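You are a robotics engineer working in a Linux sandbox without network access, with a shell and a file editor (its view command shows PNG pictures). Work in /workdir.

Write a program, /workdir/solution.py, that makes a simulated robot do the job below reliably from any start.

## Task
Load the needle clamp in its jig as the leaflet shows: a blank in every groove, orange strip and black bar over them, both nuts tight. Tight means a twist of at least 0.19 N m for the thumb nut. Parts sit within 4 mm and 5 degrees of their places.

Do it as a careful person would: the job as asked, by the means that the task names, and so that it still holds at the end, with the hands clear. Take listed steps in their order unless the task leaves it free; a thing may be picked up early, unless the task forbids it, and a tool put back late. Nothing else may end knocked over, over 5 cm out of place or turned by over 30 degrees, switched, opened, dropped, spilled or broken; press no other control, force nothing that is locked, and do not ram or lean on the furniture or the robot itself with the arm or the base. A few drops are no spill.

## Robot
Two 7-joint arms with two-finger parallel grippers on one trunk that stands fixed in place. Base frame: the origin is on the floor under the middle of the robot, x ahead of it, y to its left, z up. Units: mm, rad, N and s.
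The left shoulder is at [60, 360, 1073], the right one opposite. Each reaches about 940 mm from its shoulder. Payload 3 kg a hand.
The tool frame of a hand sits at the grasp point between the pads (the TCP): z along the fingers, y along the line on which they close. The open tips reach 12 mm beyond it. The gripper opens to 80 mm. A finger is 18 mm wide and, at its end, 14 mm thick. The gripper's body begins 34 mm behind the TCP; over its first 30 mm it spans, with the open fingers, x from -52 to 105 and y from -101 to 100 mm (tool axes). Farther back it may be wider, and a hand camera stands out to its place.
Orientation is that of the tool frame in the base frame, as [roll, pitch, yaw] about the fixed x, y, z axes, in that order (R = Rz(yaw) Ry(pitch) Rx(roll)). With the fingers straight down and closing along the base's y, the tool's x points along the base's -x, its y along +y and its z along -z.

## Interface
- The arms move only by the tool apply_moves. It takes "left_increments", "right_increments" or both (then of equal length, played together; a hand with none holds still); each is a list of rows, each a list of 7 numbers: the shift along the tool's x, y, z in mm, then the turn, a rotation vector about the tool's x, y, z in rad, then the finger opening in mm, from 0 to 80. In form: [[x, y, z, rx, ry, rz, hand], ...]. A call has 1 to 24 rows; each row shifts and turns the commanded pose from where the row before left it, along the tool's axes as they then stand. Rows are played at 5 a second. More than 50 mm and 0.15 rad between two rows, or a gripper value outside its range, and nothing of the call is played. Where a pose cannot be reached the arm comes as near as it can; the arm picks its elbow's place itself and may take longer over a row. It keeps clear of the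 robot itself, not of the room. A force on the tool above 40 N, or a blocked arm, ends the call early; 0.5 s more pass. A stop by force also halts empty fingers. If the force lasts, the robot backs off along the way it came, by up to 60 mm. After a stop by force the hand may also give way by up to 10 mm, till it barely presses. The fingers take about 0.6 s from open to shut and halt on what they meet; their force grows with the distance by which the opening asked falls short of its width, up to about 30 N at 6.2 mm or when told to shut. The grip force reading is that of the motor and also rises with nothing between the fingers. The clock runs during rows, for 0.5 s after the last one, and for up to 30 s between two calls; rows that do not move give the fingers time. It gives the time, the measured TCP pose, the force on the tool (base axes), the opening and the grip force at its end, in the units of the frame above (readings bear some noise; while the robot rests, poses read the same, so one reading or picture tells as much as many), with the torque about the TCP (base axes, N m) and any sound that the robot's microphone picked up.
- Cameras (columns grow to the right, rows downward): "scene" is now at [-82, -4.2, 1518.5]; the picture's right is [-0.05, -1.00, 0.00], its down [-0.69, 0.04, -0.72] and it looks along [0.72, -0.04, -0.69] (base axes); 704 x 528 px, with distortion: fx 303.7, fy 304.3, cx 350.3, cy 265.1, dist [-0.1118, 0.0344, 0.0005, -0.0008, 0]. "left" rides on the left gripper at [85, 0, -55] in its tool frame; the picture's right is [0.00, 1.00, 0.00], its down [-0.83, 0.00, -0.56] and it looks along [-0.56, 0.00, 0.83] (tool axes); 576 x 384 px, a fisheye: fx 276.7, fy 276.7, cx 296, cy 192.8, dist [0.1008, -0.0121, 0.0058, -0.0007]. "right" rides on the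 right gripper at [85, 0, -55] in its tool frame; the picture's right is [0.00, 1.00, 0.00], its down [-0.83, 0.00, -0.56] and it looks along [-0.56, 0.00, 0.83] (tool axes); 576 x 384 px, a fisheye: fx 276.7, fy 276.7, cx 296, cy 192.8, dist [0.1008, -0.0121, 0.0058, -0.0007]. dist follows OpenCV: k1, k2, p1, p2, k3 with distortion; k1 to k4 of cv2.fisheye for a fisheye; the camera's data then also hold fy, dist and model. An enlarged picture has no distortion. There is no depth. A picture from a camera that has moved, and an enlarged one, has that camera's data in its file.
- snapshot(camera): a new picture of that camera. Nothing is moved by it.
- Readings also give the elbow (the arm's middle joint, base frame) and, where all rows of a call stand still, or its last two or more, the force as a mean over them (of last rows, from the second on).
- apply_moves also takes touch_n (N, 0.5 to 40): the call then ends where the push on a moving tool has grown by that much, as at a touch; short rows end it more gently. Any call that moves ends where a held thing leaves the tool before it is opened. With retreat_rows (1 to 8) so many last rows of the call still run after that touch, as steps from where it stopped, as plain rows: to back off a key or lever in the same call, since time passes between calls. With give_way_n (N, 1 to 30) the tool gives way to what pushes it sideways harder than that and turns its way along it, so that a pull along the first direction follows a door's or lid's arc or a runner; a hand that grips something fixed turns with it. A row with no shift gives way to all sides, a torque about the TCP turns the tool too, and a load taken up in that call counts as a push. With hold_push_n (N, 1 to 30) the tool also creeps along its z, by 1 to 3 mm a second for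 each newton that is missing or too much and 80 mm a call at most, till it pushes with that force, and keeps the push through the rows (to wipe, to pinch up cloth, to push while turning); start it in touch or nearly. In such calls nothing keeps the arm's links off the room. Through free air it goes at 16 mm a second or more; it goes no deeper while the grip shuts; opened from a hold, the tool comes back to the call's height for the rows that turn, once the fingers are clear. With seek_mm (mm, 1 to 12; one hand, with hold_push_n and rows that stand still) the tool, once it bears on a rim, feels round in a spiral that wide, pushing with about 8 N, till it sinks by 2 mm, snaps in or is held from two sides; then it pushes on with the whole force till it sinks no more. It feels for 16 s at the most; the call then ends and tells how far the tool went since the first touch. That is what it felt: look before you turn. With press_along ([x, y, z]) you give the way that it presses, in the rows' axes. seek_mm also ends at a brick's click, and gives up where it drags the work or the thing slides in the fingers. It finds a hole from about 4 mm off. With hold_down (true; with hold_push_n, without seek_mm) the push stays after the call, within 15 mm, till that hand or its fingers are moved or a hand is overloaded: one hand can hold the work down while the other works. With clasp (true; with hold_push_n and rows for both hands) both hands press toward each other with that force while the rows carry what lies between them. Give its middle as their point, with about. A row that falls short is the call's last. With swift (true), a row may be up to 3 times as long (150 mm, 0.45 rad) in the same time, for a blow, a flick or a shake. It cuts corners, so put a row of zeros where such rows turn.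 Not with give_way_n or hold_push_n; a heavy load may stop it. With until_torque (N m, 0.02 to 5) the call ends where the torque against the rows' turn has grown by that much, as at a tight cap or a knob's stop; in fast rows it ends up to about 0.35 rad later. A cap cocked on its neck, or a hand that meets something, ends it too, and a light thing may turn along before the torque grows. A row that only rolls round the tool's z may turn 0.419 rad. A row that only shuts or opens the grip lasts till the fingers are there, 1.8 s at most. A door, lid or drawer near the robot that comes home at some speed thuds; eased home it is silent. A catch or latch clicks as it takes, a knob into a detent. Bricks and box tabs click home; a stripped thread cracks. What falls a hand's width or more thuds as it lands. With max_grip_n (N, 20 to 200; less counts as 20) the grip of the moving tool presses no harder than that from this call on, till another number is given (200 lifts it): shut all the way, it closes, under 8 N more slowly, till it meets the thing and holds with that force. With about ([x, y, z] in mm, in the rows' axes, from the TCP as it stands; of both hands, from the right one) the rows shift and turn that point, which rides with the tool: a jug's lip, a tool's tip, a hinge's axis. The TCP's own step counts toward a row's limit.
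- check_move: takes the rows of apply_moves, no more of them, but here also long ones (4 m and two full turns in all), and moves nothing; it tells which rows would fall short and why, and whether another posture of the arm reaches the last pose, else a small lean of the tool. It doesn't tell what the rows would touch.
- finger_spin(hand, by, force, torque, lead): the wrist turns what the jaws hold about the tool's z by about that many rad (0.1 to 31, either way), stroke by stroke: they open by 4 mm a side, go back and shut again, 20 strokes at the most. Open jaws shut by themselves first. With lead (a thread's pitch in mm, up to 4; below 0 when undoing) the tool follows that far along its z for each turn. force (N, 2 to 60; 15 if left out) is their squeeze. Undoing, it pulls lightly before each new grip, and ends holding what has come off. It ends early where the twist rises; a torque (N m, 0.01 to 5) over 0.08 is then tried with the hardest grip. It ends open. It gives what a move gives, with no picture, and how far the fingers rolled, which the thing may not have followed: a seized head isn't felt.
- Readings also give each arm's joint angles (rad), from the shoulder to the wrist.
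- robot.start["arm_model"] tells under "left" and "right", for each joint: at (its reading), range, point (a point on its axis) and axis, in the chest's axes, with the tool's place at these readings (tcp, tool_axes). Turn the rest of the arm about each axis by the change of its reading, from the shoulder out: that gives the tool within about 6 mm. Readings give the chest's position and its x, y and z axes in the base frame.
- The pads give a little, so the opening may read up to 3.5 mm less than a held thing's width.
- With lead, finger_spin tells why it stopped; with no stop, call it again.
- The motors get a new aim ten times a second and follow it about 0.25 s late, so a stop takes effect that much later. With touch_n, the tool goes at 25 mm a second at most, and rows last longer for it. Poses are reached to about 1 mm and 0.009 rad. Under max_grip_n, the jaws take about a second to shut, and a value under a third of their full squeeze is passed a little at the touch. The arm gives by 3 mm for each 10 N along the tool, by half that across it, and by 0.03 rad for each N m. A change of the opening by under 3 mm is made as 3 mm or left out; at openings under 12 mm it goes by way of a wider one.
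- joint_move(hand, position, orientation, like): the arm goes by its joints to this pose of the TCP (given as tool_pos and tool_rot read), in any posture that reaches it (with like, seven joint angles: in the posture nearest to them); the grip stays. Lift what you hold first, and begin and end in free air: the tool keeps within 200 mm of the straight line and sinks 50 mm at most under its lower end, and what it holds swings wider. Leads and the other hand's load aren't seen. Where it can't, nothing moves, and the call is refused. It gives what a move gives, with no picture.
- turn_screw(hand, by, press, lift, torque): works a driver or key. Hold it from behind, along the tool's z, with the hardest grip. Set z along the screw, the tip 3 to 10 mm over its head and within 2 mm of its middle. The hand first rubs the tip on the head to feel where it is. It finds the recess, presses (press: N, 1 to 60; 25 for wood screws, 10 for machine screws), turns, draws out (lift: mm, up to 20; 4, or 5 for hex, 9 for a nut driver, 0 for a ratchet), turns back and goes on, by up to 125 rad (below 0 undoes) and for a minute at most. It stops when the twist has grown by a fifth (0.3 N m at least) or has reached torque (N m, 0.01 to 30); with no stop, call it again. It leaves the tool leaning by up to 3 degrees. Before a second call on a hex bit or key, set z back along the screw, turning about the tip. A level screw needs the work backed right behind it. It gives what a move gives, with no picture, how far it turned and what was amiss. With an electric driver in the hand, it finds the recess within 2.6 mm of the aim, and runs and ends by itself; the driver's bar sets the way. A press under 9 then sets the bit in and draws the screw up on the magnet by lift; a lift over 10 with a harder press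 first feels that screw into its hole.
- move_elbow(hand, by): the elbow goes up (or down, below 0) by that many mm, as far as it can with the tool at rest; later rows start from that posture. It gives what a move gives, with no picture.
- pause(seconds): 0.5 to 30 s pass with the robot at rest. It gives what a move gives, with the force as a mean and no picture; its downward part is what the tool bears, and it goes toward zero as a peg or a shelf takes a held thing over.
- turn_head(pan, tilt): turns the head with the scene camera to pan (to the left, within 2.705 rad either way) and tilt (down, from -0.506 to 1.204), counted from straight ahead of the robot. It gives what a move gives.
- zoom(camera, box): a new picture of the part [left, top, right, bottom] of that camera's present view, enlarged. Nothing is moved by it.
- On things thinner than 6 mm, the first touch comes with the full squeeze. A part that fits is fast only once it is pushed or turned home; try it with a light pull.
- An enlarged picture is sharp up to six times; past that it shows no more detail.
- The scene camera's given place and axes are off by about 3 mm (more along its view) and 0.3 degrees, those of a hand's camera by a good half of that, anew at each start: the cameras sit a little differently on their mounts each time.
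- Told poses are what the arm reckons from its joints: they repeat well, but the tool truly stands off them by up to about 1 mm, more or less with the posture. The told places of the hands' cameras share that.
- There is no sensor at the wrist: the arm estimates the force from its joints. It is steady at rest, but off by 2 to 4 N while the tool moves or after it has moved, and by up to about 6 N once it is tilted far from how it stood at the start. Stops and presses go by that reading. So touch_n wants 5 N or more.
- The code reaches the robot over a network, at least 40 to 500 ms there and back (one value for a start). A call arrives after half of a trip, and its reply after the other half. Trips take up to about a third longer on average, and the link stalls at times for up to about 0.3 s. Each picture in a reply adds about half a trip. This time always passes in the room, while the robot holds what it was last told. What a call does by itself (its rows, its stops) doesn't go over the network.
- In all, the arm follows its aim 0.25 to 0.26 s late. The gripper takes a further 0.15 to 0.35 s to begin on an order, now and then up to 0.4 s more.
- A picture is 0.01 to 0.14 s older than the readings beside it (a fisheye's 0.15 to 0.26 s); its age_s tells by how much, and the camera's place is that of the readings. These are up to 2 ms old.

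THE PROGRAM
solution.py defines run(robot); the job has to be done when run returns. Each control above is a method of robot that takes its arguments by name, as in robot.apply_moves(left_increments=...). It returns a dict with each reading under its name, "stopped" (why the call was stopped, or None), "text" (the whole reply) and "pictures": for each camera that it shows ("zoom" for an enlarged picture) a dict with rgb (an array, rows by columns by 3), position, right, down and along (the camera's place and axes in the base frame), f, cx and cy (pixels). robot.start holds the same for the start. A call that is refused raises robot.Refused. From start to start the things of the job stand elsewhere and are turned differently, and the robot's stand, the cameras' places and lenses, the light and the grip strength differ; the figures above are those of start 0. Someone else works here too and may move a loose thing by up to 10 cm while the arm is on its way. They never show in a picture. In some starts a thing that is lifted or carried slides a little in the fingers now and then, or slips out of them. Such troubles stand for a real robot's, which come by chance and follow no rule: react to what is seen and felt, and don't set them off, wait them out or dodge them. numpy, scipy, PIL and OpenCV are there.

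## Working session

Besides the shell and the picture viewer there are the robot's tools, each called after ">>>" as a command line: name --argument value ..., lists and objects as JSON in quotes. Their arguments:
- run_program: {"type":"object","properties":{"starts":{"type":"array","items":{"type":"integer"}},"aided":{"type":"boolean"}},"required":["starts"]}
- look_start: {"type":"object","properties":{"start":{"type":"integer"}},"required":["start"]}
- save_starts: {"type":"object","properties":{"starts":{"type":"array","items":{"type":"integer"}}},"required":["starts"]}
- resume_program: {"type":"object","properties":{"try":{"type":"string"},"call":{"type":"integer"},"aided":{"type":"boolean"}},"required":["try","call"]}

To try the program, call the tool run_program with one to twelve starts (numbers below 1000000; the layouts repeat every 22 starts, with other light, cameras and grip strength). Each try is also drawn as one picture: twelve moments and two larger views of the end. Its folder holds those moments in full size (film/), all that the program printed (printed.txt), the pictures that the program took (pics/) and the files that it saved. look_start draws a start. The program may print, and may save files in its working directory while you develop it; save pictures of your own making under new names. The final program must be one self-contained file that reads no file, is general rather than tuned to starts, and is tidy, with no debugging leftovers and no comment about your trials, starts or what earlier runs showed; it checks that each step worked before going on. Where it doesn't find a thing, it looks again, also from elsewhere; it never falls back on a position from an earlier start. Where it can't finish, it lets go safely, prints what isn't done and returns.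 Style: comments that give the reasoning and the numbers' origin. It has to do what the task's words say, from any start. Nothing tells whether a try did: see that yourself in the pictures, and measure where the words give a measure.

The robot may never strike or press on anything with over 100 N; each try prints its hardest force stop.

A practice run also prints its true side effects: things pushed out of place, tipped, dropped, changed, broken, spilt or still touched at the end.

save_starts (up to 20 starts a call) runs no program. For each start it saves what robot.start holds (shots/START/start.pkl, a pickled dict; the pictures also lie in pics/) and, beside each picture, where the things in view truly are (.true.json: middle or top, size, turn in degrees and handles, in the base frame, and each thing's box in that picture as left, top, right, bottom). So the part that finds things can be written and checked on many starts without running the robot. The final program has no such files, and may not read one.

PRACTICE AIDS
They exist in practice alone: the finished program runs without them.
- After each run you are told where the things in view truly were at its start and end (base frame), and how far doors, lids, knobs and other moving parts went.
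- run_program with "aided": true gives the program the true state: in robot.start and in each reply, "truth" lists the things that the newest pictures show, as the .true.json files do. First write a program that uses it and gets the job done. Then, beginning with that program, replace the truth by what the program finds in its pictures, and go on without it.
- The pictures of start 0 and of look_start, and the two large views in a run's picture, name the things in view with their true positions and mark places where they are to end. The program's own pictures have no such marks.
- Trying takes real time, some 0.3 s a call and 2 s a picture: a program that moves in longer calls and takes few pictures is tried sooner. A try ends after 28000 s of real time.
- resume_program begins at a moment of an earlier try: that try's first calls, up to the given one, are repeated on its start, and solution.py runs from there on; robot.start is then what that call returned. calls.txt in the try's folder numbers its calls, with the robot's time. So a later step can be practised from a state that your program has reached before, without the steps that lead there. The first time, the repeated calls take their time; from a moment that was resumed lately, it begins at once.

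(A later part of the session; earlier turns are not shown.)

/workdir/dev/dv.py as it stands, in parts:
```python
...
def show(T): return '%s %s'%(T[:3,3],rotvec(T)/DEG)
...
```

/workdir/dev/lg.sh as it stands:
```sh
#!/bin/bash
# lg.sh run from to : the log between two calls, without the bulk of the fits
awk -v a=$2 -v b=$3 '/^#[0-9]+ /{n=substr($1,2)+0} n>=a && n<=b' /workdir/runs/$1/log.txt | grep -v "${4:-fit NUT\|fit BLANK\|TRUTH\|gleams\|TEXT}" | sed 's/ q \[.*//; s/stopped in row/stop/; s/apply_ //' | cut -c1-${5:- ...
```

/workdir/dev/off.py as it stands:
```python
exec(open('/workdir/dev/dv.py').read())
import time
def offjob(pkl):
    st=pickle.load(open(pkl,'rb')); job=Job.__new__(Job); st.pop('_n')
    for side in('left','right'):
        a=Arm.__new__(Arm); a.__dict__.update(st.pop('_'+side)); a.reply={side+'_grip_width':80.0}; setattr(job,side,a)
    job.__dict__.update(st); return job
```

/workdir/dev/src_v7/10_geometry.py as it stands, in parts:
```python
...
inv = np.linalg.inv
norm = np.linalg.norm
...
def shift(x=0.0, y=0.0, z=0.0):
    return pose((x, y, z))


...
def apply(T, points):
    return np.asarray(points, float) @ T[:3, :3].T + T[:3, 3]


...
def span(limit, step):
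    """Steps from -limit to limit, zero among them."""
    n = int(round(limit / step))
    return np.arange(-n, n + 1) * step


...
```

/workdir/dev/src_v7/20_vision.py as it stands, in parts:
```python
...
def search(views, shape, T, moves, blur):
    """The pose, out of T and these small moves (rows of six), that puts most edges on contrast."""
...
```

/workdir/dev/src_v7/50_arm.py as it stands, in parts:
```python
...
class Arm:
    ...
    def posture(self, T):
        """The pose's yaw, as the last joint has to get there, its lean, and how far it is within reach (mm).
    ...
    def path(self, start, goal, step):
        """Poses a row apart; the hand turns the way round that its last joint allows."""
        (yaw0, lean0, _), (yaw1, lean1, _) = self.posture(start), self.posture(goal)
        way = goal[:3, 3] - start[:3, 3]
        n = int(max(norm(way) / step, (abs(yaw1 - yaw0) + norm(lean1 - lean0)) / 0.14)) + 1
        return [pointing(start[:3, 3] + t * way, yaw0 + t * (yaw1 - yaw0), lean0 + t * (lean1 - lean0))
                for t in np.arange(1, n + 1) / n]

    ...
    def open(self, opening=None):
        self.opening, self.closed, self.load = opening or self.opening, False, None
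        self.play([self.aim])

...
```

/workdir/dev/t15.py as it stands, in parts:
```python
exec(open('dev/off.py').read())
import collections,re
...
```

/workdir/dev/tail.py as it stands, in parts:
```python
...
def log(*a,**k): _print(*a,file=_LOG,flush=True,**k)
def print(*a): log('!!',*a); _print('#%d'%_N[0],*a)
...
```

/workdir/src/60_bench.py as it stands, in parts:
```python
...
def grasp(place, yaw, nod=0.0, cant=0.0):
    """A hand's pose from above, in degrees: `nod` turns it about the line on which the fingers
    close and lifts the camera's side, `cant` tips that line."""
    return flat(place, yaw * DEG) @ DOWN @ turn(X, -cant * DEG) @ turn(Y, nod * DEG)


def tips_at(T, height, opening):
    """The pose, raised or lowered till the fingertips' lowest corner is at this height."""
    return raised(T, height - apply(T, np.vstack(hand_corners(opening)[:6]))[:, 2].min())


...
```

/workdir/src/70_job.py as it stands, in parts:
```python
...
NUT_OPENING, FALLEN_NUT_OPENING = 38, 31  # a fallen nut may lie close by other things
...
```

>>> run_program --starts '[182,198,199,200,201,202,203,205,206,207,208,209]'

```text
start 182: the program ran to its end; ended at 597 s after 279 calls; force stops 0; side effects: none; picture: runs/039_start182/film.png
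truly, at the start (base frame, mm): grooved clamp jaw middle [654.0, -393.0, 761.0], turned -86.0 degrees; needle blank middle [800.0, 351.0, 762.0], turned -107.0 degrees; needle blank middle [796.0, 334.0, 762.0], turned -107.0 degrees; needle blank middle [792.0, 316.0, 762.0], turned -107.0 degrees; needle blank middle [785.0, 299.0, 762.0], turned -107.0 degrees; needle blank middle [781.0, 282.0, 762.0], turned -107.0 degrees; needle blank middle [776.0, 264.0, 762.0], turned -107.0 degrees; needle blank middle [769.0, 248.0, 762.0], turned -107.0 degrees; needle blank middle [765.0, 230.0, 762.0], turned -107.0 degrees; needle blank middle [761.0, 213.0, 762.0], turned -107.0 degrees; needle blank middle [754.0, 196.0, 762.0], turned -107.0 degrees; pressure strip middle [756.0, -337.0, 763.0], turned -91.0 degrees; clamp bar middle [815.0, -338.0, 765.0], turned -91.0 degrees; thumb nut middle [936.0, -271.0, 746.0], turned -96.0 degrees; thumb nut middle [910.0, -333.0, 746.0], turned -93.0 degrees; blank pallet middle [778.0, 273.0, 752.0], turned -107.0 degrees
truly, at the end (base frame, mm): grooved clamp jaw middle [816.0, -50.0, 771.0], turned -90.0 degrees; needle blank middle [777.0, -131.0, 763.0], turned -90.0 degrees; needle blank middle [776.0, -113.0, 763.0], turned -90.0 degrees; needle blank middle [776.0, -95.0, 763.0], turned -90.0 degrees; needle blank middle [776.0, -77.0, 763.0], turned -90.0 degrees; needle blank middle [775.0, -59.0, 763.0], turned -90.0 degrees; needle blank middle [776.0, -41.0, 763.0], turned -90.0 degrees; needle blank middle [776.0, -23.0, 763.0], turned -90.0 degrees; needle blank middle [775.0, -5.0, 763.0], turned -90.0 degrees; needle blank middle [776.0, 13.0, 763.0], turned -90.0 degrees; needle blank middle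 [776.0, 31.0, 763.0], turned -90.0 degrees; pressure strip middle [808.0, -49.0, 768.0], turned -90.0 degrees; clamp bar middle [808.0, -49.0, 776.0], turned -90.0 degrees; thumb nut middle [949.0, -212.0, 746.0], turned -104.0 degrees; thumb nut middle [637.0, -49.0, 746.0], turned -93.0 degrees; blank pallet middle [778.0, 273.0, 752.0], turned -107.0 degrees
#42 Mishap: the nut 0 is not where it was.
#262 Mishap: there is no room to take the nut 0.
#265 Mishap: there is no room to take the nut 0.
#268 Mishap: there is no room to take the nut 0.
#271 Mishap: there is no room to take the nut 0.
#274 Mishap: there is no room to take the nut 0.
#277 Mishap: there is no room to take the nut 0.
#277 Stopped: there is no room to take the nut 0.
#279 Not done: nut 0 is not in place; nut 1 is not in place; nut 0 is not tight; nut 1 is not tight.

start 198: the program ran to its end; ended at 1152 s after 409 calls; force stops 0; side effects: none; picture: runs/039_start198/film.png
truly, at the start (base frame, mm): grooved clamp jaw middle [639.0, -316.0, 761.0], turned -78.0 degrees; needle blank middle [709.0, 307.0, 762.0], turned -90.0 degrees; needle blank middle [710.0, 289.0, 762.0], turned -90.0 degrees; needle blank middle [711.0, 271.0, 762.0], turned -90.0 degrees; needle blank middle [708.0, 253.0, 762.0], turned -90.0 degrees; needle blank middle [709.0, 235.0, 762.0], turned -90.0 degrees; needle blank middle [710.0, 217.0, 762.0], turned -90.0 degrees; needle blank middle [708.0, 199.0, 762.0], turned -90.0 degrees; needle blank middle [709.0, 181.0, 762.0], turned -90.0 degrees; needle blank middle [710.0, 163.0, 762.0], turned -90.0 degrees; needle blank middle [708.0, 145.0, 762.0], turned -90.0 degrees; pressure strip middle [748.0, -381.0, 763.0],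 turned -95.0 degrees; clamp bar middle [807.0, -386.0, 765.0], turned -95.0 degrees; thumb nut middle [877.0, -288.0, 746.0], turned -110.0 degrees; thumb nut middle [899.0, -339.0, 746.0], turned -83.0 degrees; blank pallet middle [709.0, 226.0, 752.0], turned -90.0 degrees
truly, at the end (base frame, mm): grooved clamp jaw middle [816.0, -50.0, 771.0], turned -90.0 degrees; needle blank middle [776.0, -131.0, 764.0], turned -90.0 degrees; needle blank middle [777.0, -113.0, 764.0], turned -90.0 degrees; needle blank middle [776.0, -95.0, 764.0], turned -90.0 degrees; needle blank middle [777.0, -77.0, 764.0], turned -90.0 degrees; needle blank middle [777.0, -59.0, 764.0], turned -90.0 degrees; needle blank middle [776.0, -41.0, 764.0], turned -90.0 degrees; needle blank middle [776.0, -23.0, 764.0], turned -90.0 degrees; needle blank middle [776.0, -5.0, 764.0], turned -90.0 degrees; needle blank middle [777.0, 13.0, 764.0], turned -90.0 degrees; needle blank middle [776.0, 31.0, 764.0], turned -90.0 degrees; pressure strip middle [807.0, -50.0, 768.0], turned -90.0 degrees; clamp bar middle [808.0, -49.0, 776.0], turned -90.0 degrees; thumb nut middle [807.0, 60.0, 787.0], turned -134.0 degrees; thumb nut middle [807.0, -160.0, 787.0], turned -107.0 degrees; blank pallet middle [709.0, 226.0, 752.0], turned -90.0 degrees
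#409 The clamp is loaded. The nuts took 0.39 and 0.33 N m.

start 199: the program ran to its end; ended at 1257 s after 415 calls; force stops 0; side effects: none; picture: runs/039_start199/film.png
truly, at the start (base frame, mm): grooved clamp jaw middle [623.0, -386.0, 761.0], turned -93.0 degrees; needle blank middle [672.0, 339.0, 762.0], turned -64.0 degrees; needle blank middle [681.0, 323.0, 762.0], turned -64.0 degrees; needle blank middle [690.0, 307.0, 762.0], turned -64.0 degrees; needle blank middle [696.0, 290.0, 762.0], turned -64.0 degrees; needle blank middle [705.0, 275.0, 762.0], turned -64.0 degrees; needle blank middle [714.0, 259.0, 762.0], turned -64.0 degrees; needle blank middle [720.0, 242.0, 762.0], turned -64.0 degrees; needle blank middle [729.0, 226.0, 762.0], turned -64.0 degrees; needle blank middle [738.0, 211.0, 762.0], turned -64.0 degrees; needle blank middle [744.0, 194.0, 762.0], turned -64.0 degrees; pressure strip middle [718.0, -319.0, 763.0], turned -85.0 degrees; clamp bar middle [778.0, -314.0, 765.0], turned -85.0 degrees; thumb nut middle [851.0, -274.0, 746.0], turned -97.0 degrees; thumb nut middle [907.0, -269.0, 746.0], turned -80.0 degrees; blank pallet middle [709.0, 267.0, 752.0], turned -64.0 degrees
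truly, at the end (base frame, mm): grooved clamp jaw middle [816.0, -50.0, 771.0], turned -90.0 degrees; needle blank middle [775.0, -131.0, 764.0], turned -90.0 degrees; needle blank middle [776.0, -113.0, 764.0], turned -90.0 degrees; needle blank middle [776.0, -95.0, 764.0], turned -90.0 degrees; needle blank middle [776.0, -77.0, 764.0], turned -90.0 degrees; needle blank middle [775.0, -59.0, 764.0], turned -90.0 degrees; needle blank middle [776.0, -41.0, 764.0], turned 90.0 degrees; needle blank middle [776.0, -23.0, 764.0], turned -90.0 degrees; needle blank middle [776.0, -5.0, 764.0], turned 90.0 degrees; needle blank middle [776.0, 13.0, 764.0], turned 90.0 degrees; needle blank middle [776.0, 31.0, 764.0], turned -90.0 degrees; pressure strip middle [807.0, -50.0, 768.0], turned -90.0 degrees; clamp bar middle [807.0, -50.0, 776.0], turned -90.0 degrees; thumb nut middle [807.0, -160.0, 787.0], turned -129.0 degrees; thumb nut middle [807.0, 60.0, 787.0], turned -109.0 degrees; blank pallet middle [709.0, 267.0, 752.0], turned -64.0 degrees
#415 The clamp is loaded. The nuts took 0.39 and 0.38 N m.

start 200: the program ran to its end; ended at 1195 s after 426 calls; force stops 0; side effects: none; picture: runs/039_start200/film.png
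truly, at the start (base frame, mm): grooved clamp jaw middle [613.0, -396.0, 761.0], turned -79.0 degrees; needle blank middle [799.0, 318.0, 762.0], turned -88.0 degrees; needle blank middle [800.0, 300.0, 762.0], turned -88.0 degrees; needle blank middle [802.0, 282.0, 762.0], turned -88.0 degrees; needle blank middle [801.0, 264.0, 762.0], turned -88.0 degrees; needle blank middle [802.0, 246.0, 762.0], turned -88.0 degrees; needle blank middle [804.0, 228.0, 762.0], turned -88.0 degrees; needle blank middle [803.0, 210.0, 762.0], turned -88.0 degrees; needle blank middle [805.0, 192.0, 762.0], turned -88.0 degrees; needle blank middle [806.0, 174.0, 762.0], turned -88.0 degrees; needle blank middle [805.0, 156.0, 762.0], turned -88.0 degrees; pressure strip middle [734.0, -316.0, 763.0], turned -94.0 degrees; clamp bar middle [794.0, -320.0, 765.0], turned -94.0 degrees; thumb nut middle [904.0, -159.0, 746.0], turned -104.0 degrees; thumb nut middle [902.0, -345.0, 746.0], turned -92.0 degrees; blank pallet middle [803.0, 237.0, 752.0], turned -88.0 degrees
truly, at the end (base frame, mm): grooved clamp jaw middle [816.0, -50.0, 771.0], turned -90.0 degrees; needle blank middle [776.0, -131.0, 764.0], turned -90.0 degrees; needle blank middle [776.0, -113.0, 764.0], turned -90.0 degrees; needle blank middle [776.0, -95.0, 764.0], turned -90.0 degrees; needle blank middle [776.0, -77.0, 764.0], turned -90.0 degrees; needle blank middle [776.0, -59.0, 764.0], turned -90.0 degrees; needle blank middle [776.0, -41.0, 764.0], turned -90.0 degrees; needle blank middle [776.0, -23.0, 764.0], turned -90.0 degrees; needle blank middle [776.0, -5.0, 764.0], turned -90.0 degrees; needle blank middle [777.0, 13.0, 764.0], turned -90.0 degrees; needle blank middle [776.0, 31.0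, 764.0], turned -90.0 degrees; pressure strip middle [807.0, -49.0, 768.0], turned -90.0 degrees; clamp bar middle [807.0, -49.0, 776.0], turned -90.0 degrees; thumb nut middle [807.0, 60.0, 787.0], turned -129.0 degrees; thumb nut middle [807.0, -160.0, 787.0], turned -117.0 degrees; strip rest middle [764.0, -318.0, 750.0], turned -94.0 degrees
#426 The clamp is loaded. The nuts took 0.36 and 0.28 N m.

start 201: the program ran to its end; ended at 1207 s after 434 calls; force stops 0; side effects: none; picture: runs/039_start201/film.png
truly, at the start (base frame, mm): grooved clamp jaw middle [599.0, -357.0, 761.0], turned -82.0 degrees; needle blank middle [632.0, 301.0, 762.0], turned -58.0 degrees; needle blank middle [643.0, 286.0, 762.0], turned -58.0 degrees; needle blank middle [653.0, 271.0, 762.0], turned -58.0 degrees; needle blank middle [661.0, 255.0, 762.0], turned -58.0 degrees; needle blank middle [672.0, 240.0, 762.0], turned -58.0 degrees; needle blank middle [682.0, 226.0, 762.0], turned -58.0 degrees; needle blank middle [690.0, 209.0, 762.0], turned -58.0 degrees; needle blank middle [700.0, 195.0, 762.0], turned -58.0 degrees; needle blank middle [711.0, 180.0, 762.0], turned -58.0 degrees; needle blank middle [719.0, 164.0, 762.0], turned -58.0 degrees; pressure strip middle [723.0, -358.0, 763.0], turned -92.0 degrees; clamp bar middle [783.0, -360.0, 765.0], turned -92.0 degrees; thumb nut middle [845.0, -298.0, 746.0], turned -90.0 degrees; thumb nut middle [892.0, -275.0, 746.0], turned -82.0 degrees; blank pallet middle [676.0, 233.0, 752.0], turned -58.0 degrees
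truly, at the end (base frame, mm): grooved clamp jaw middle [816.0, -50.0, 771.0], turned -90.0 degrees; needle blank middle [775.0, -131.0, 764.0], turned -90.0 degrees; needle blank middle [776.0, -112.0, 764.0], turned -90.0 degrees; needle blank middle [777.0, -94.0, 764.0], turned -90.0 degrees; needle blank middle [776.0, -76.0, 764.0], turned -90.0 degrees; needle blank middle [777.0, -59.0, 764.0], turned -90.0 degrees; needle blank middle [777.0, -41.0, 764.0], turned -90.0 degrees; needle blank middle [777.0, -22.0, 764.0], turned -90.0 degrees; needle blank middle [777.0, -4.0, 764.0], turned -90.0 degrees; needle blank middle [778.0, 13.0, 764.0], turned -90.0 degrees; needle blank middle [778.0, 32.0, 764.0], turned -90.0 degrees; pressure strip middle [807.0, -50.0, 768.0], turned -90.0 degrees; clamp bar middle [807.0, -50.0, 776.0], turned -90.0 degrees; thumb nut middle [807.0, 60.0, 787.0], turned -116.0 degrees; thumb nut middle [807.0, -160.0, 787.0], turned -109.0 degrees; blank pallet middle [677.0, 233.0, 752.0], turned -58.0 degrees
#188 Mishap: the fingers met something on their way to the blank.
#434 The clamp is loaded. The nuts took 0.31 and 0.28 N m.

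start 202: the program ran to its end; ended at 1103 s after 432 calls; force stops 0; side effects: none; picture: runs/039_start202/film.png
truly, at the start (base frame, mm): grooved clamp jaw middle [632.0, -376.0, 761.0], turned -102.0 degrees; needle blank middle [753.0, 361.0, 762.0], turned -98.0 degrees; needle blank middle [751.0, 343.0, 762.0], turned -98.0 degrees; needle blank middle [750.0, 325.0, 762.0], turned -98.0 degrees; needle blank middle [745.0, 307.0, 762.0], turned -98.0 degrees; needle blank middle [743.0, 289.0, 762.0], turned -98.0 degrees; needle blank middle [742.0, 271.0, 762.0], turned -98.0 degrees; needle blank middle [737.0, 254.0, 762.0], turned -98.0 degrees; needle blank middle [736.0, 236.0, 762.0], turned -98.0 degrees; needle blank middle [734.0, 218.0, 762.0], turned -98.0 degrees; needle blank middle [730.0, 200.0, 762.0], turned -98.0 degrees; pressure strip middle [737.0, -356.0, 763.0], turned -86.0 degrees; clamp bar middle [797.0, -352.0, 765.0], turned -86.0 degrees; thumb nut middle [929.0, -276.0, 746.0], turned -104.0 degrees; thumb nut middle [879.0, -311.0, 746.0], turned -79.0 degrees; blank pallet middle [742.0, 280.0, 752.0], turned -98.0 degrees
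truly, at the end (base frame, mm): grooved clamp jaw middle [816.0, -50.0, 771.0], turned -90.0 degrees; needle blank middle [776.0, -131.0, 764.0], turned -90.0 degrees; needle blank middle [775.0, -113.0, 764.0], turned -90.0 degrees; needle blank middle [776.0, -95.0, 764.0], turned -91.0 degrees; needle blank middle [775.0, -77.0, 764.0], turned -90.0 degrees; needle blank middle [775.0, -59.0, 764.0], turned -90.0 degrees; needle blank middle [775.0, -41.0, 764.0], turned -90.0 degrees; needle blank middle [775.0, -23.0, 764.0], turned -90.0 degrees; needle blank middle [775.0, -5.0, 764.0], turned 90.0 degrees; needle blank middle [776.0, 13.0, 764.0], turned -90.0 degrees; needle blank middle [775.0, 31.0, 764.0], turned -90.0 degrees; pressure strip middle [807.0, -51.0, 768.0], turned -90.0 degrees; clamp bar middle [806.0, -50.0, 776.0], turned -90.0 degrees; thumb nut middle [807.0, 60.0, 787.0], turned -126.0 degrees; thumb nut middle [807.0, -160.0, 787.0], turned -97.0 degrees; blank pallet middle [742.0, 281.0, 752.0], turned -98.0 degrees
#260 right stopped in row 6 (right hand): the held thing left the tool; the commanded pose is now the measured one
#260 Mishap: the nut 0 slipped out of the right hand.
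#432 The clamp is loaded. The nuts took 0.22 and 0.25 N m.

start 203: the program ran to its end; ended at 1140 s after 442 calls; force stops 0; side effects: none; picture: runs/039_start203/film.png
truly, at the start (base frame, mm): grooved clamp jaw middle [643.0, -288.0, 761.0], turned -91.0 degrees; needle blank middle [639.0, 316.0, 762.0], turned -58.0 degrees; needle blank middle [649.0, 301.0, 762.0], turned -58.0 degrees; needle blank middle [660.0, 287.0, 762.0], turned -58.0 degrees; needle blank middle [668.0, 270.0, 762.0], turned -58.0 degrees; needle blank middle [678.0, 255.0, 762.0], turned -58.0 degrees; needle blank middle [689.0, 241.0, 762.0], turned -58.0 degrees; needle blank middle [696.0, 224.0, 762.0], turned -58.0 degrees; needle blank middle [707.0, 210.0, 762.0], turned -58.0 degrees; needle blank middle [717.0, 195.0, 762.0], turned -58.0 degrees; needle blank middle [725.0, 179.0, 762.0], turned -58.0 degrees; pressure strip middle [735.0, -354.0, 763.0], turned -77.0 degrees; clamp bar middle [794.0, -341.0, 765.0], turned -77.0 degrees; thumb nut middle [904.0, -280.0, 746.0], turned -64.0 degrees; thumb nut middle [925.0, -372.0, 746.0], turned -78.0 degrees; blank pallet middle [683.0, 248.0, 752.0], turned -58.0 degrees
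truly, at the end (base frame, mm): grooved clamp jaw middle [816.0, -50.0, 771.0], turned -90.0 degrees; needle blank middle [777.0, -130.0, 764.0], turned -90.0 degrees; needle blank middle [775.0, -113.0, 764.0], turned -90.0 degrees; needle blank middle [775.0, -95.0, 764.0], turned -90.0 degrees; needle blank middle [776.0, -77.0, 764.0], turned -90.0 degrees; needle blank middle [776.0, -59.0, 764.0], turned -90.0 degrees; needle blank middle [775.0, -41.0, 764.0], turned -90.0 degrees; needle blank middle [776.0, -23.0, 764.0], turned -90.0 degrees; needle blank middle [776.0, -5.0, 764.0], turned 90.0 degrees; needle blank middle [775.0, 13.0, 764.0], turned -90.0 degrees; needle blank middle [776.0, 31.0, 764.0], turned -90.0 degrees; pressure strip middle [807.0, -50.0, 768.0], turned -90.0 degrees; clamp bar middle [807.0, -49.0, 776.0], turned -91.0 degrees; thumb nut middle [807.0, 60.0, 787.0], turned -88.0 degrees; thumb nut middle [807.0, -160.0, 787.0], turned -102.0 degrees; blank pallet middle [682.0, 249.0, 752.0], turned -58.0 degrees
#79 Mishap: the blank can't be put into its groove as it is held.
#87 reach
#87 Mishap: the left hand didn't get where it was sent (it fell short).
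#442 The clamp is loaded. The nuts took 0.37 and 0.36 N m.

start 205: the program ran to its end; ended at 1170 s after 431 calls; force stops 0; side effects: none; picture: runs/039_start205/film.png
truly, at the start (base frame, mm): grooved clamp jaw middle [649.0, -374.0, 761.0], turned -89.0 degrees; needle blank middle [667.0, 305.0, 762.0], turned -67.0 degrees; needle blank middle [675.0, 289.0, 762.0], turned -67.0 degrees; needle blank middle [683.0, 273.0, 762.0], turned -67.0 degrees; needle blank middle [688.0, 255.0, 762.0], turned -67.0 degrees; needle blank middle [696.0, 239.0, 762.0], turned -67.0 degrees; needle blank middle [704.0, 223.0, 762.0], turned -67.0 degrees; needle blank middle [709.0, 206.0, 762.0], turned -67.0 degrees; needle blank middle [717.0, 189.0, 762.0], turned -67.0 degrees; needle blank middle [725.0, 173.0, 762.0], turned -67.0 degrees; needle blank middle [730.0, 156.0, 762.0], turned -67.0 degrees; pressure strip middle [749.0, -347.0, 763.0], turned -96.0 degrees; clamp bar middle [809.0, -353.0, 765.0], turned -96.0 degrees; thumb nut middle [922.0, -210.0, 746.0], turned -94.0 degrees; thumb nut middle [916.0, -329.0, 746.0], turned -91.0 degrees; blank pallet middle [700.0, 231.0, 752.0], turned -67.0 degrees
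truly, at the end (base frame, mm): grooved clamp jaw middle [816.0, -50.0, 771.0], turned -90.0 degrees; needle blank middle [775.0, -131.0, 764.0], turned -90.0 degrees; needle blank middle [775.0, -113.0, 764.0], turned -90.0 degrees; needle blank middle [776.0, -95.0, 764.0], turned -90.0 degrees; needle blank middle [776.0, -77.0, 764.0], turned -90.0 degrees; needle blank middle [775.0, -59.0, 764.0], turned -90.0 degrees; needle blank middle [776.0, -41.0, 764.0], turned -90.0 degrees; needle blank middle [776.0, -23.0, 764.0], turned -90.0 degrees; needle blank middle [776.0, -5.0, 764.0], turned -90.0 degrees; needle blank middle [776.0, 13.0, 764.0], turned -90.0 degrees; needle blank middle [776.0, 31.0, 764.0], turned -90.0 degrees; pressure strip middle [807.0, -49.0, 768.0], turned -90.0 degrees; clamp bar middle [807.0, -49.0, 776.0], turned -91.0 degrees; thumb nut middle [807.0, -160.0, 787.0], turned -114.0 degrees; thumb nut middle [807.0, 60.0, 787.0], turned -116.0 degrees; blank pallet middle [700.0, 231.0, 752.0], turned -67.0 degrees
#256 Mishap: the nut 0 is not where it was.
#431 The clamp is loaded. The nuts took 0.34 and 0.39 N m.

start 206: the program ran to its end; ended at 1293 s after 538 calls; force stops 0; side effects: none; picture: runs/039_start206/film.png
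truly, at the start (base frame, mm): grooved clamp jaw middle [635.0, -288.0, 761.0], turned -76.0 degrees; needle blank middle [678.0, 317.0, 762.0], turned -94.0 degrees; needle blank middle [677.0, 299.0, 762.0], turned -94.0 degrees; needle blank middle [677.0, 281.0, 762.0], turned -94.0 degrees; needle blank middle [674.0, 263.0, 762.0], turned -94.0 degrees; needle blank middle [674.0, 245.0, 762.0], turned -94.0 degrees; needle blank middle [674.0, 227.0, 762.0], turned -94.0 degrees; needle blank middle [671.0, 209.0, 762.0], turned -94.0 degrees; needle blank middle [670.0, 191.0, 762.0], turned -94.0 degrees; needle blank middle [670.0, 173.0, 762.0], turned -94.0 degrees; needle blank middle [667.0, 155.0, 762.0], turned -94.0 degrees; pressure strip middle [739.0, -352.0, 763.0], turned -89.0 degrees; clamp bar middle [799.0, -351.0, 765.0], turned -89.0 degrees; thumb nut middle [865.0, -262.0, 746.0], turned -75.0 degrees; thumb nut middle [880.0, -356.0, 746.0], turned -97.0 degrees; blank pallet middle [673.0, 236.0, 752.0], turned -94.0 degrees
truly, at the end (base frame, mm): grooved clamp jaw middle [816.0, -50.0, 771.0], turned -90.0 degrees; needle blank middle [776.0, -131.0, 764.0], turned -90.0 degrees; needle blank middle [775.0, -113.0, 764.0], turned -90.0 degrees; needle blank middle [777.0, -95.0, 764.0], turned -90.0 degrees; needle blank middle [776.0, -77.0, 764.0], turned -90.0 degrees; needle blank middle [775.0, -59.0, 764.0], turned -90.0 degrees; needle blank middle [776.0, -41.0, 764.0], turned -90.0 degrees; needle blank middle [777.0, -23.0, 764.0], turned -90.0 degrees; needle blank middle [777.0, -5.0, 764.0], turned -90.0 degrees; needle blank middle [777.0, 13.0, 764.0], turned -90.0 degrees; needle blank middle [776.0, 31.0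, 764.0], turned -90.0 degrees; pressure strip middle [807.0, -50.0, 768.0], turned -90.0 degrees; clamp bar middle [806.0, -49.0, 776.0], turned -90.0 degrees; thumb nut middle [807.0, 60.0, 787.0], turned -102.0 degrees; thumb nut middle [807.0, -160.0, 787.0], turned -120.0 degrees; blank pallet middle [673.0, 237.0, 752.0], turned -94.0 degrees
#70 Mishap: the jaw is not where it was.
#538 The clamp is loaded. The nuts took 0.27 and 0.24 N m.

start 207: the program ran to its end; ended at 1041 s after 410 calls; force stops 0; side effects: none; picture: runs/039_start207/film.png
truly, at the start (base frame, mm): grooved clamp jaw middle [648.0, -401.0, 761.0], turned -91.0 degrees; needle blank middle [702.0, 313.0, 762.0], turned -98.0 degrees; needle blank middle [701.0, 295.0, 762.0], turned -98.0 degrees; needle blank middle [699.0, 277.0, 762.0], turned -98.0 degrees; needle blank middle [695.0, 259.0, 762.0], turned -98.0 degrees; needle blank middle [694.0, 241.0, 762.0], turned -98.0 degrees; needle blank middle [692.0, 223.0, 762.0], turned -98.0 degrees; needle blank middle [688.0, 206.0, 762.0], turned -98.0 degrees; needle blank middle [687.0, 188.0, 762.0], turned -98.0 degrees; needle blank middle [685.0, 170.0, 762.0], turned -98.0 degrees; needle blank middle [681.0, 152.0, 762.0], turned -98.0 degrees; pressure strip middle [744.0, -357.0, 763.0], turned -91.0 degrees; clamp bar middle [804.0, -358.0, 765.0], turned -91.0 degrees; thumb nut middle [884.0, -275.0, 746.0], turned -62.0 degrees; thumb nut middle [943.0, -336.0, 746.0], turned -98.0 degrees; blank pallet middle [693.0, 232.0, 752.0], turned -98.0 degrees
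truly, at the end (base frame, mm): grooved clamp jaw middle [816.0, -50.0, 771.0], turned -90.0 degrees; needle blank middle [775.0, -131.0, 764.0], turned -90.0 degrees; needle blank middle [776.0, -113.0, 764.0], turned -90.0 degrees; needle blank middle [775.0, -95.0, 764.0], turned -90.0 degrees; needle blank middle [775.0, -77.0, 764.0], turned -90.0 degrees; needle blank middle [777.0, -59.0, 764.0], turned -90.0 degrees; needle blank middle [776.0, -41.0, 764.0], turned -90.0 degrees; needle blank middle [775.0, -23.0, 764.0], turned -90.0 degrees; needle blank middle [777.0, -5.0, 764.0], turned -90.0 degrees; needle blank middle [776.0, 13.0, 764.0], turned -90.0 degrees; needle blank middle [776.0, 31.0, 764.0], turned -90.0 degrees; pressure strip middle [807.0, -50.0, 768.0], turned -90.0 degrees; clamp bar middle [807.0, -49.0, 776.0], turned -90.0 degrees; thumb nut middle [807.0, -160.0, 787.0], turned -87.0 degrees; thumb nut middle [807.0, 60.0, 787.0], turned -124.0 degrees; blank pallet middle [693.0, 236.0, 752.0], turned -98.0 degrees
#410 The clamp is loaded. The nuts took 0.56 and 0.40 N m.

start 208: the program ran to its end; ended at 1322 s after 490 calls; force stops 0; side effects: none; picture: runs/039_start208/film.png
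truly, at the start (base frame, mm): grooved clamp jaw middle [635.0, -396.0, 761.0], turned -106.0 degrees; needle blank middle [811.0, 368.0, 762.0], turned -112.0 degrees; needle blank middle [805.0, 351.0, 762.0], turned -112.0 degrees; needle blank middle [799.0, 334.0, 762.0], turned -112.0 degrees; needle blank middle [790.0, 318.0, 762.0], turned -112.0 degrees; needle blank middle [784.0, 301.0, 762.0], turned -112.0 degrees; needle blank middle [778.0, 284.0, 762.0], turned -112.0 degrees; needle blank middle [770.0, 268.0, 762.0], turned -112.0 degrees; needle blank middle [764.0, 251.0, 762.0], turned -112.0 degrees; needle blank middle [758.0, 234.0, 762.0], turned -112.0 degrees; needle blank middle [749.0, 218.0, 762.0], turned -112.0 degrees; pressure strip middle [742.0, -381.0, 763.0], turned -90.0 degrees; clamp bar middle [802.0, -381.0, 765.0], turned -90.0 degrees; thumb nut middle [870.0, -276.0, 746.0], turned -95.0 degrees; thumb nut middle [881.0, -348.0, 746.0], turned -75.0 degrees; blank pallet middle [781.0, 293.0, 752.0], turned -112.0 degrees
truly, at the end (base frame, mm): grooved clamp jaw middle [816.0, -50.0, 771.0], turned -90.0 degrees; needle blank middle [776.0, -131.0, 764.0], turned -90.0 degrees; needle blank middle [776.0, -113.0, 764.0], turned -90.0 degrees; needle blank middle [777.0, -95.0, 764.0], turned -90.0 degrees; needle blank middle [776.0, -77.0, 764.0], turned -90.0 degrees; needle blank middle [776.0, -59.0, 764.0], turned -90.0 degrees; needle blank middle [775.0, -41.0, 764.0], turned -90.0 degrees; needle blank middle [776.0, -23.0, 764.0], turned -90.0 degrees; needle blank middle [777.0, -5.0, 764.0], turned 90.0 degrees; needle blank middle [777.0, 13.0, 764.0], turned -90.0 degrees; needle blank middle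 [777.0, 31.0, 764.0], turned -90.0 degrees; pressure strip middle [808.0, -50.0, 768.0], turned -90.0 degrees; clamp bar middle [807.0, -50.0, 776.0], turned -90.0 degrees; thumb nut middle [807.0, -160.0, 787.0], turned -13.0 degrees; thumb nut middle [807.0, 60.0, 787.0], turned -102.0 degrees; strip rest middle [772.0, -381.0, 750.0], turned -90.0 degrees
#255 right stopped in row 5 (right hand): the held thing left the tool; the commanded pose is now the measured one
#255 Mishap: the nut 0 slipped out of the right hand.
#272 right stopped in row 4 (right hand): the held thing left the tool; the commanded pose is now the measured one
#272 Mishap: the nut 0 slipped out of the right hand.
#490 The clamp is loaded. The nuts took 0.41 and 0.35 N m.

start 209: the program ran to its end; ended at 1094 s after 403 calls; force stops 0; side effects: none; picture: runs/039_start209/film.png
truly, at the start (base frame, mm): grooved clamp jaw middle [616.0, -376.0, 761.0], turned -85.0 degrees; needle blank middle [767.0, 324.0, 762.0], turned -98.0 degrees; needle blank middle [765.0, 306.0, 762.0], turned -98.0 degrees; needle blank middle [764.0, 288.0, 762.0], turned -98.0 degrees; needle blank middle [760.0, 270.0, 762.0], turned -98.0 degrees; needle blank middle [758.0, 252.0, 762.0], turned -98.0 degrees; needle blank middle [757.0, 234.0, 762.0], turned -98.0 degrees; needle blank middle [752.0, 217.0, 762.0], turned -98.0 degrees; needle blank middle [751.0, 199.0, 762.0], turned -98.0 degrees; needle blank middle [750.0, 181.0, 762.0], turned -98.0 degrees; needle blank middle [745.0, 163.0, 762.0], turned -98.0 degrees; pressure strip middle [733.0, -400.0, 763.0], turned -75.0 degrees; clamp bar middle [791.0, -384.0, 765.0], turned -75.0 degrees; thumb nut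 middle [902.0, -191.0, 746.0], turned -116.0 degrees; thumb nut middle [876.0, -321.0, 746.0], turned -79.0 degrees; blank pallet middle [757.0, 243.0, 752.0], turned -98.0 degrees
truly, at the end (base frame, mm): grooved clamp jaw middle [816.0, -50.0, 771.0], turned -90.0 degrees; needle blank middle [776.0, -131.0, 764.0], turned -90.0 degrees; needle blank middle [776.0, -112.0, 764.0], turned -90.0 degrees; needle blank middle [777.0, -94.0, 764.0], turned -90.0 degrees; needle blank middle [776.0, -77.0, 764.0], turned -90.0 degrees; needle blank middle [775.0, -59.0, 764.0], turned -90.0 degrees; needle blank middle [776.0, -41.0, 764.0], turned -90.0 degrees; needle blank middle [777.0, -23.0, 764.0], turned -90.0 degrees; needle blank middle [777.0, -5.0, 764.0], turned 90.0 degrees; needle blank middle [776.0, 13.0, 764.0], turned -90.0 degrees; needle blank middle [776.0, 31.0, 764.0], turned -90.0 degrees; pressure strip middle [808.0, -50.0, 768.0], turned -90.0 degrees; clamp bar middle [807.0, -49.0, 776.0], turned -90.0 degrees; thumb nut middle [807.0, 60.0, 787.0], turned -145.0 degrees; thumb nut middle [807.0, -160.0, 787.0], turned -106.0 degrees; blank pallet middle [757.0, 242.0, 752.0], turned -98.0 degrees
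#403 The clamp is loaded. The nuts took 0.38 and 0.33 N m.
```

```bash
cd /workdir; bash dev/lg.sh 039_start182 28 60 "gleams\|TEXT\|fit BLANK\|fit NUT\|fit [BSR]" 170 | head -60; echo ....; bash dev/lg.sh 039_start182 252 268 "gleams\|TEXT\|fit BLANK\|fit [BSR]" 170 | uniq | awk '!/fit NUT/ || NR%8==0' | head -50; ls runs/039_start182/*nut*.pkl
```

```text
#40 t96 r rows24  -> [ 499.8 -300.1  921.3] w37.7 g0 F[-0.5 -0.5  2.1] 
#41 t101 r rows21  -> [ 938.2 -269.7  801.2] w37.7 g0 F[-1.3  0.7 -0.1] 
!! Mishap: the nut 0 is not where it was.
#43 t104 r rows7  -> [ 787.6 -270.2  854.5] w79.8 g0 F[-1.1 -1.3  0.1] 
   find_in ('nut 0', 44, True, '[ 949.4  -209.85  740.54] [0. 0. 0.]')
#47 t114 r rows3  -> [ 788.  -209.7  855.2] w79.8 g0 F[1.  0.1 1.2] 
   find_in ('nut 0', 48, True, '[ 948.96 -210.6   740.54] [0. 0. 0.]')
   find_in ('nut 1', 48, True, '[ 910.14 -332.29  740.54] [0. 0. 0.]')
== checkpoint fetch_nut_nut1 call 50 real 399 s
#51 t126 r rows7  -> [ 906.7 -331.8  802.1] w38.3 g0 F[-0.6 -1.   1.5] 
#53 t127 r rows2  -> [ 907.2 -331.6  780.7] w38.3 g0 F[ 0.  -0.6  0.2] 
#54 t131 r rows17 {'touch_n': 7.0} -> [ 907.8 -331.3  756.8] w38.3 g0 F[0.4 0.4 1.5] 
#55 t132 r rows1  -> [ 907.7 -331.3  756.8] w25.2 g26 F[1.1 0.7 3.6] 
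#56 t134 r rows5  -> [ 907.8 -331.7  767.5] w25.2 g26 F[-0.6  1.  -0.4] 
#57 t138 r rows16  -> [633.6 -48.1 766.2] w25.2 g26 F[-0.5  1.   0.8] 
#58 t140 r rows9 {'touch_n': 7.0} -> [633.8 -48.5 756.2] w25.2 g26 F[ 0.2 -2.9  2.8] 
#59 t141 r rows2  -> [633.4 -48.2 756.7] w25.2 g26 F[-0.6 -1.8 -0.2] 
#60 t143 r rows1  -> [633.5 -48.3 756.9] w38.3 g0 F[-0.7 -1.9  0.3] 
....
#252 t523 r rows12  -> [807.  -33.3 814.6] w27.8 g26 F[-0.3 -1.7 -3. ] 
   fit shape [253] [817.32 -50.31 751.83] [-0.23 -0.45 -0.09] q0.88 moved [-0.15  0.11  0.26] 933:0.87 97:0.99
   see_held [-20.88  -0.02   8.69] [112.94 112.78  26.13]
#254 t525 r rows2  -> [808.5 -36.2 817.3] w27.8 g26 F[-0.6 -0.6 -2.9] 
   fit shape [255] [817.46 -50.11 752.38] [-0.22 -0.53 -0.14] q0.88 moved [0.13 0.2  0.54] 957:0.87 97:0.96
   see_held [-20.84  -0.03   8.82] [112.98 112.82  26.07]
#256 t528 r rows2  -> [808.3 -34.9 816.9] w27.8 g25 F[-0.2  0.1 -3.9] 
#257 t532 r rows20 {'touch_n': 9.0} -> [808.6 -34.4 790.4] w27.8 g26 F[-0.2 -0.6 -3. ] 
#258 t533 r rows1  -> [808.5 -34.5 789.6] w38.6 g0 F[ 0.1 -1.  -1.8] 
#259 t535 r rows3  -> [808.2 -34.7 860.6] w38.6 g0 F[-1.8 -1.7 -2.6] 
#260 t540 r rows24  -> [699.3 -42.  857.6] w80.0 g0 F[-0.9 -0.6 -0.8] 
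#261 t545 r rows22  -> [720.1 -50.5 856.5] w80.0 g0 F[-0.4  0.  -0.1] 
   fit shape [262] [816.6  -48.29 751.01] [ 0.29 -0.24  0.08] q0.81 moved [ 0.14 -0.18  0.13] 140:0.94 1986:0.79 144:0.97
== checkpoint fetch_nut_nut0 call 262 real 757 s
!! Mishap: there is no room to take the nut 0.
== checkpoint fetch_nut_nut0 call 262 real 760 s
#263 t551 r rows5  -> [ 787.3 -210.8  855.4] w80.0 g0 F[-1.1  0.8  2.6] 
   fit NUT [265] [ 941.04 -217.05  753.44] [-41.89  82.75  41.89] q0.33 moved [ 0.37  0.24 -0.46] 235:0.33
   fit NUT [265] [ 955.18 -213.31  753.29] [-117.97   17.94  117.97] q0.33 moved [ 0.52  0.17 -0.04] 209:0.35
   fit NUT [265] [ 943.53 -198.2   754.  ] [ 62.85  73.17 -62.85] q0.29 moved [-0.19  0.24 -0.16] 234:0.28
   find_in ('nut 0', 264, True, '[ 949.17 -210.4   740.91] [0. 0. 0.]')
!! Mishap: there is no room to take the nut 0.
== checkpoint fetch_nut_nut0 call 265 real 772 s
#266 t559 r rows2  -> [ 787.6 -210.8  855.2] w80.0 g0 F[-1.4 -0.1  2.6] 
   fit NUT [268] [ 940.69 -213.49  754.04] [-22.61  87.92  22.61] q0.24 moved [-0.24 -0.11 -0.07] 239:0.23
   fit NUT [268] [ 952.1  -215.52  754.39] [-105.13   36.59  105.13] q0.32 moved [-0.58 -0.14 -0.03] 212:0.32
   fit NUT [268] [ 946.83 -207.85  754.21] [ 84.07  58.36 -84.07] q0.21 moved [-0.4   0.41  0.17] 214:0.23
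   fit NUT [268] [ 950.02 -210.4   755.4 ] [ -0. 180.  -0.] q0.57 moved [ 1.39  0.   -1.9 ] 260:0.58
   find_in ('nut 0', 267, True, '[ 949.36 -210.41  740.91] [0. 0. 0.]')
!! Mishap: there is no room to take the nut 0.
== checkpoint fetch_nut_nut0 call 268 real 782 s
runs/039_start182/state_039_fetch_nut_nut0.pkl
runs/039_start182/state_050_fetch_nut_nut1.pkl
runs/039_start182/state_262_fetch_nut_nut0.pkl
runs/039_start182/state_265_fetch_nut_nut0.pkl
runs/039_start182/state_268_fetch_nut_nut0.pkl
runs/039_start182/state_271_fetch_nut_nut0.pkl
runs/039_start182/state_274_fetch_nut_nut0.pkl
```

```bash
cd /workdir; cat > /tmp/a.py <<'E'
import re,glob,numpy as np,os
seen=set(); starts=set()
for r in sorted(glob.glob('runs/0[23]*_start*')):
    if not os.path.exists(r+'/log.txt'): continue
    L=open(r+'/log.txt').read()
    if 'dropped' in L: L=L[:L.index('dropped')]
    s=int(r.split('start')[1]); starts.add(s)
    last={}
    pend=None
    for l in L.split('\n'):
        m=re.search(r"Mishap: the (.*) is not where it was",l)
        if m: pend=m.group(1)
        m=re.search(r"find_in \('([^']*)', \d+, True, '\[([^\]]*)\]",l)
        if m:
            p=np.array(m.group(2).split(),float); n=m.group(1)
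            if pend==n and n in last and (s,n) not in seen:
                d=np.linalg.norm((p-last[n])[:2])
                if d>10:
                    seen.add((s,n)); sh=np.array([60,-360 if p[1]<0 else 360,1073])
                    print(r[5:],n,last[n][:2].round(),'->',p[:2].round(),'by %.0f'%d,'dist %.0f -> %.0f'%(np.linalg.norm(last[n]-sh),np.linalg.norm(p-sh)))
                pend=None
            last[n]=p
print(len(starts),'starts')
E
python /tmp/a.py
cat > /tmp/b.py <<'E'
exec(open('dev/off.py').read())
job=offjob('runs/039_start182/state_262_fetch_nut_nut0.pkl'); T=job.loose['nut 0']; arm=job.right
print(show(T),arm.shoulder)
for out in (0,3,6,9):
    best=[]
    for yaw in span(40,5):
        for nod in range(20,60,3):
            G=tips_at(grasp((0, 0, 0), 180 + yaw, nod) @ shift(x=-out, z=-6.5 - out / 2), 2.0, NUT_OPENING)
            best.append((round(arm.posture(T@G)[2],1),yaw,nod,apply(inv(G),[[0,0,3],[0,0,13]]).round(1).tolist()))
    print(out,max(best))
E
python /tmp/b.py
```

```text
020_start2 pallet [798. 236.] -> [802. 271.] by 35 dist 819 -> 819
020_start9 pallet [697. 263.] -> [691. 233.] by 31 dist 726 -> 725
024_start3 strip [806. -62.] -> [808. -46.] by 17 dist 856 -> 865
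031_start88 nut 1 [ 897. -339.] -> [ 661. -163.] by 295 dist 901 -> 715
031_start89 jaw [ 625. -385.] -> [ 606. -384.] by 19 dist 656 -> 640
031_start94 nut 0 [ 941. -271.] -> [ 984. -198.] by 85 dist 946 -> 996
031_start98 nut 1 [ 884. -347.] -> [ 574. -190.] by 348 dist 889 -> 635
032_start92 nut 1 [ 881. -250.] -> [ 591. -116.] by 319 dist 889 -> 667
039_start182 nut 0 [ 944. -271.] -> [ 949. -210.] by 61 dist 949 -> 961
039_start205 nut 0 [ 922. -210.] -> [644.  31.] by 368 dist 1086 -> 748
81 startsTraceback (most recent call last):
  File "/tmp/b.py", line 2, in <module>
    job=offjob('runs/039_start182/state_262_fetch_nut_nut0.pkl'); T=job.loose['nut 0']; arm=job.right
                                                                    ~~~~~~~~~^^^^^^^^^
KeyError: 'nut 0'
```

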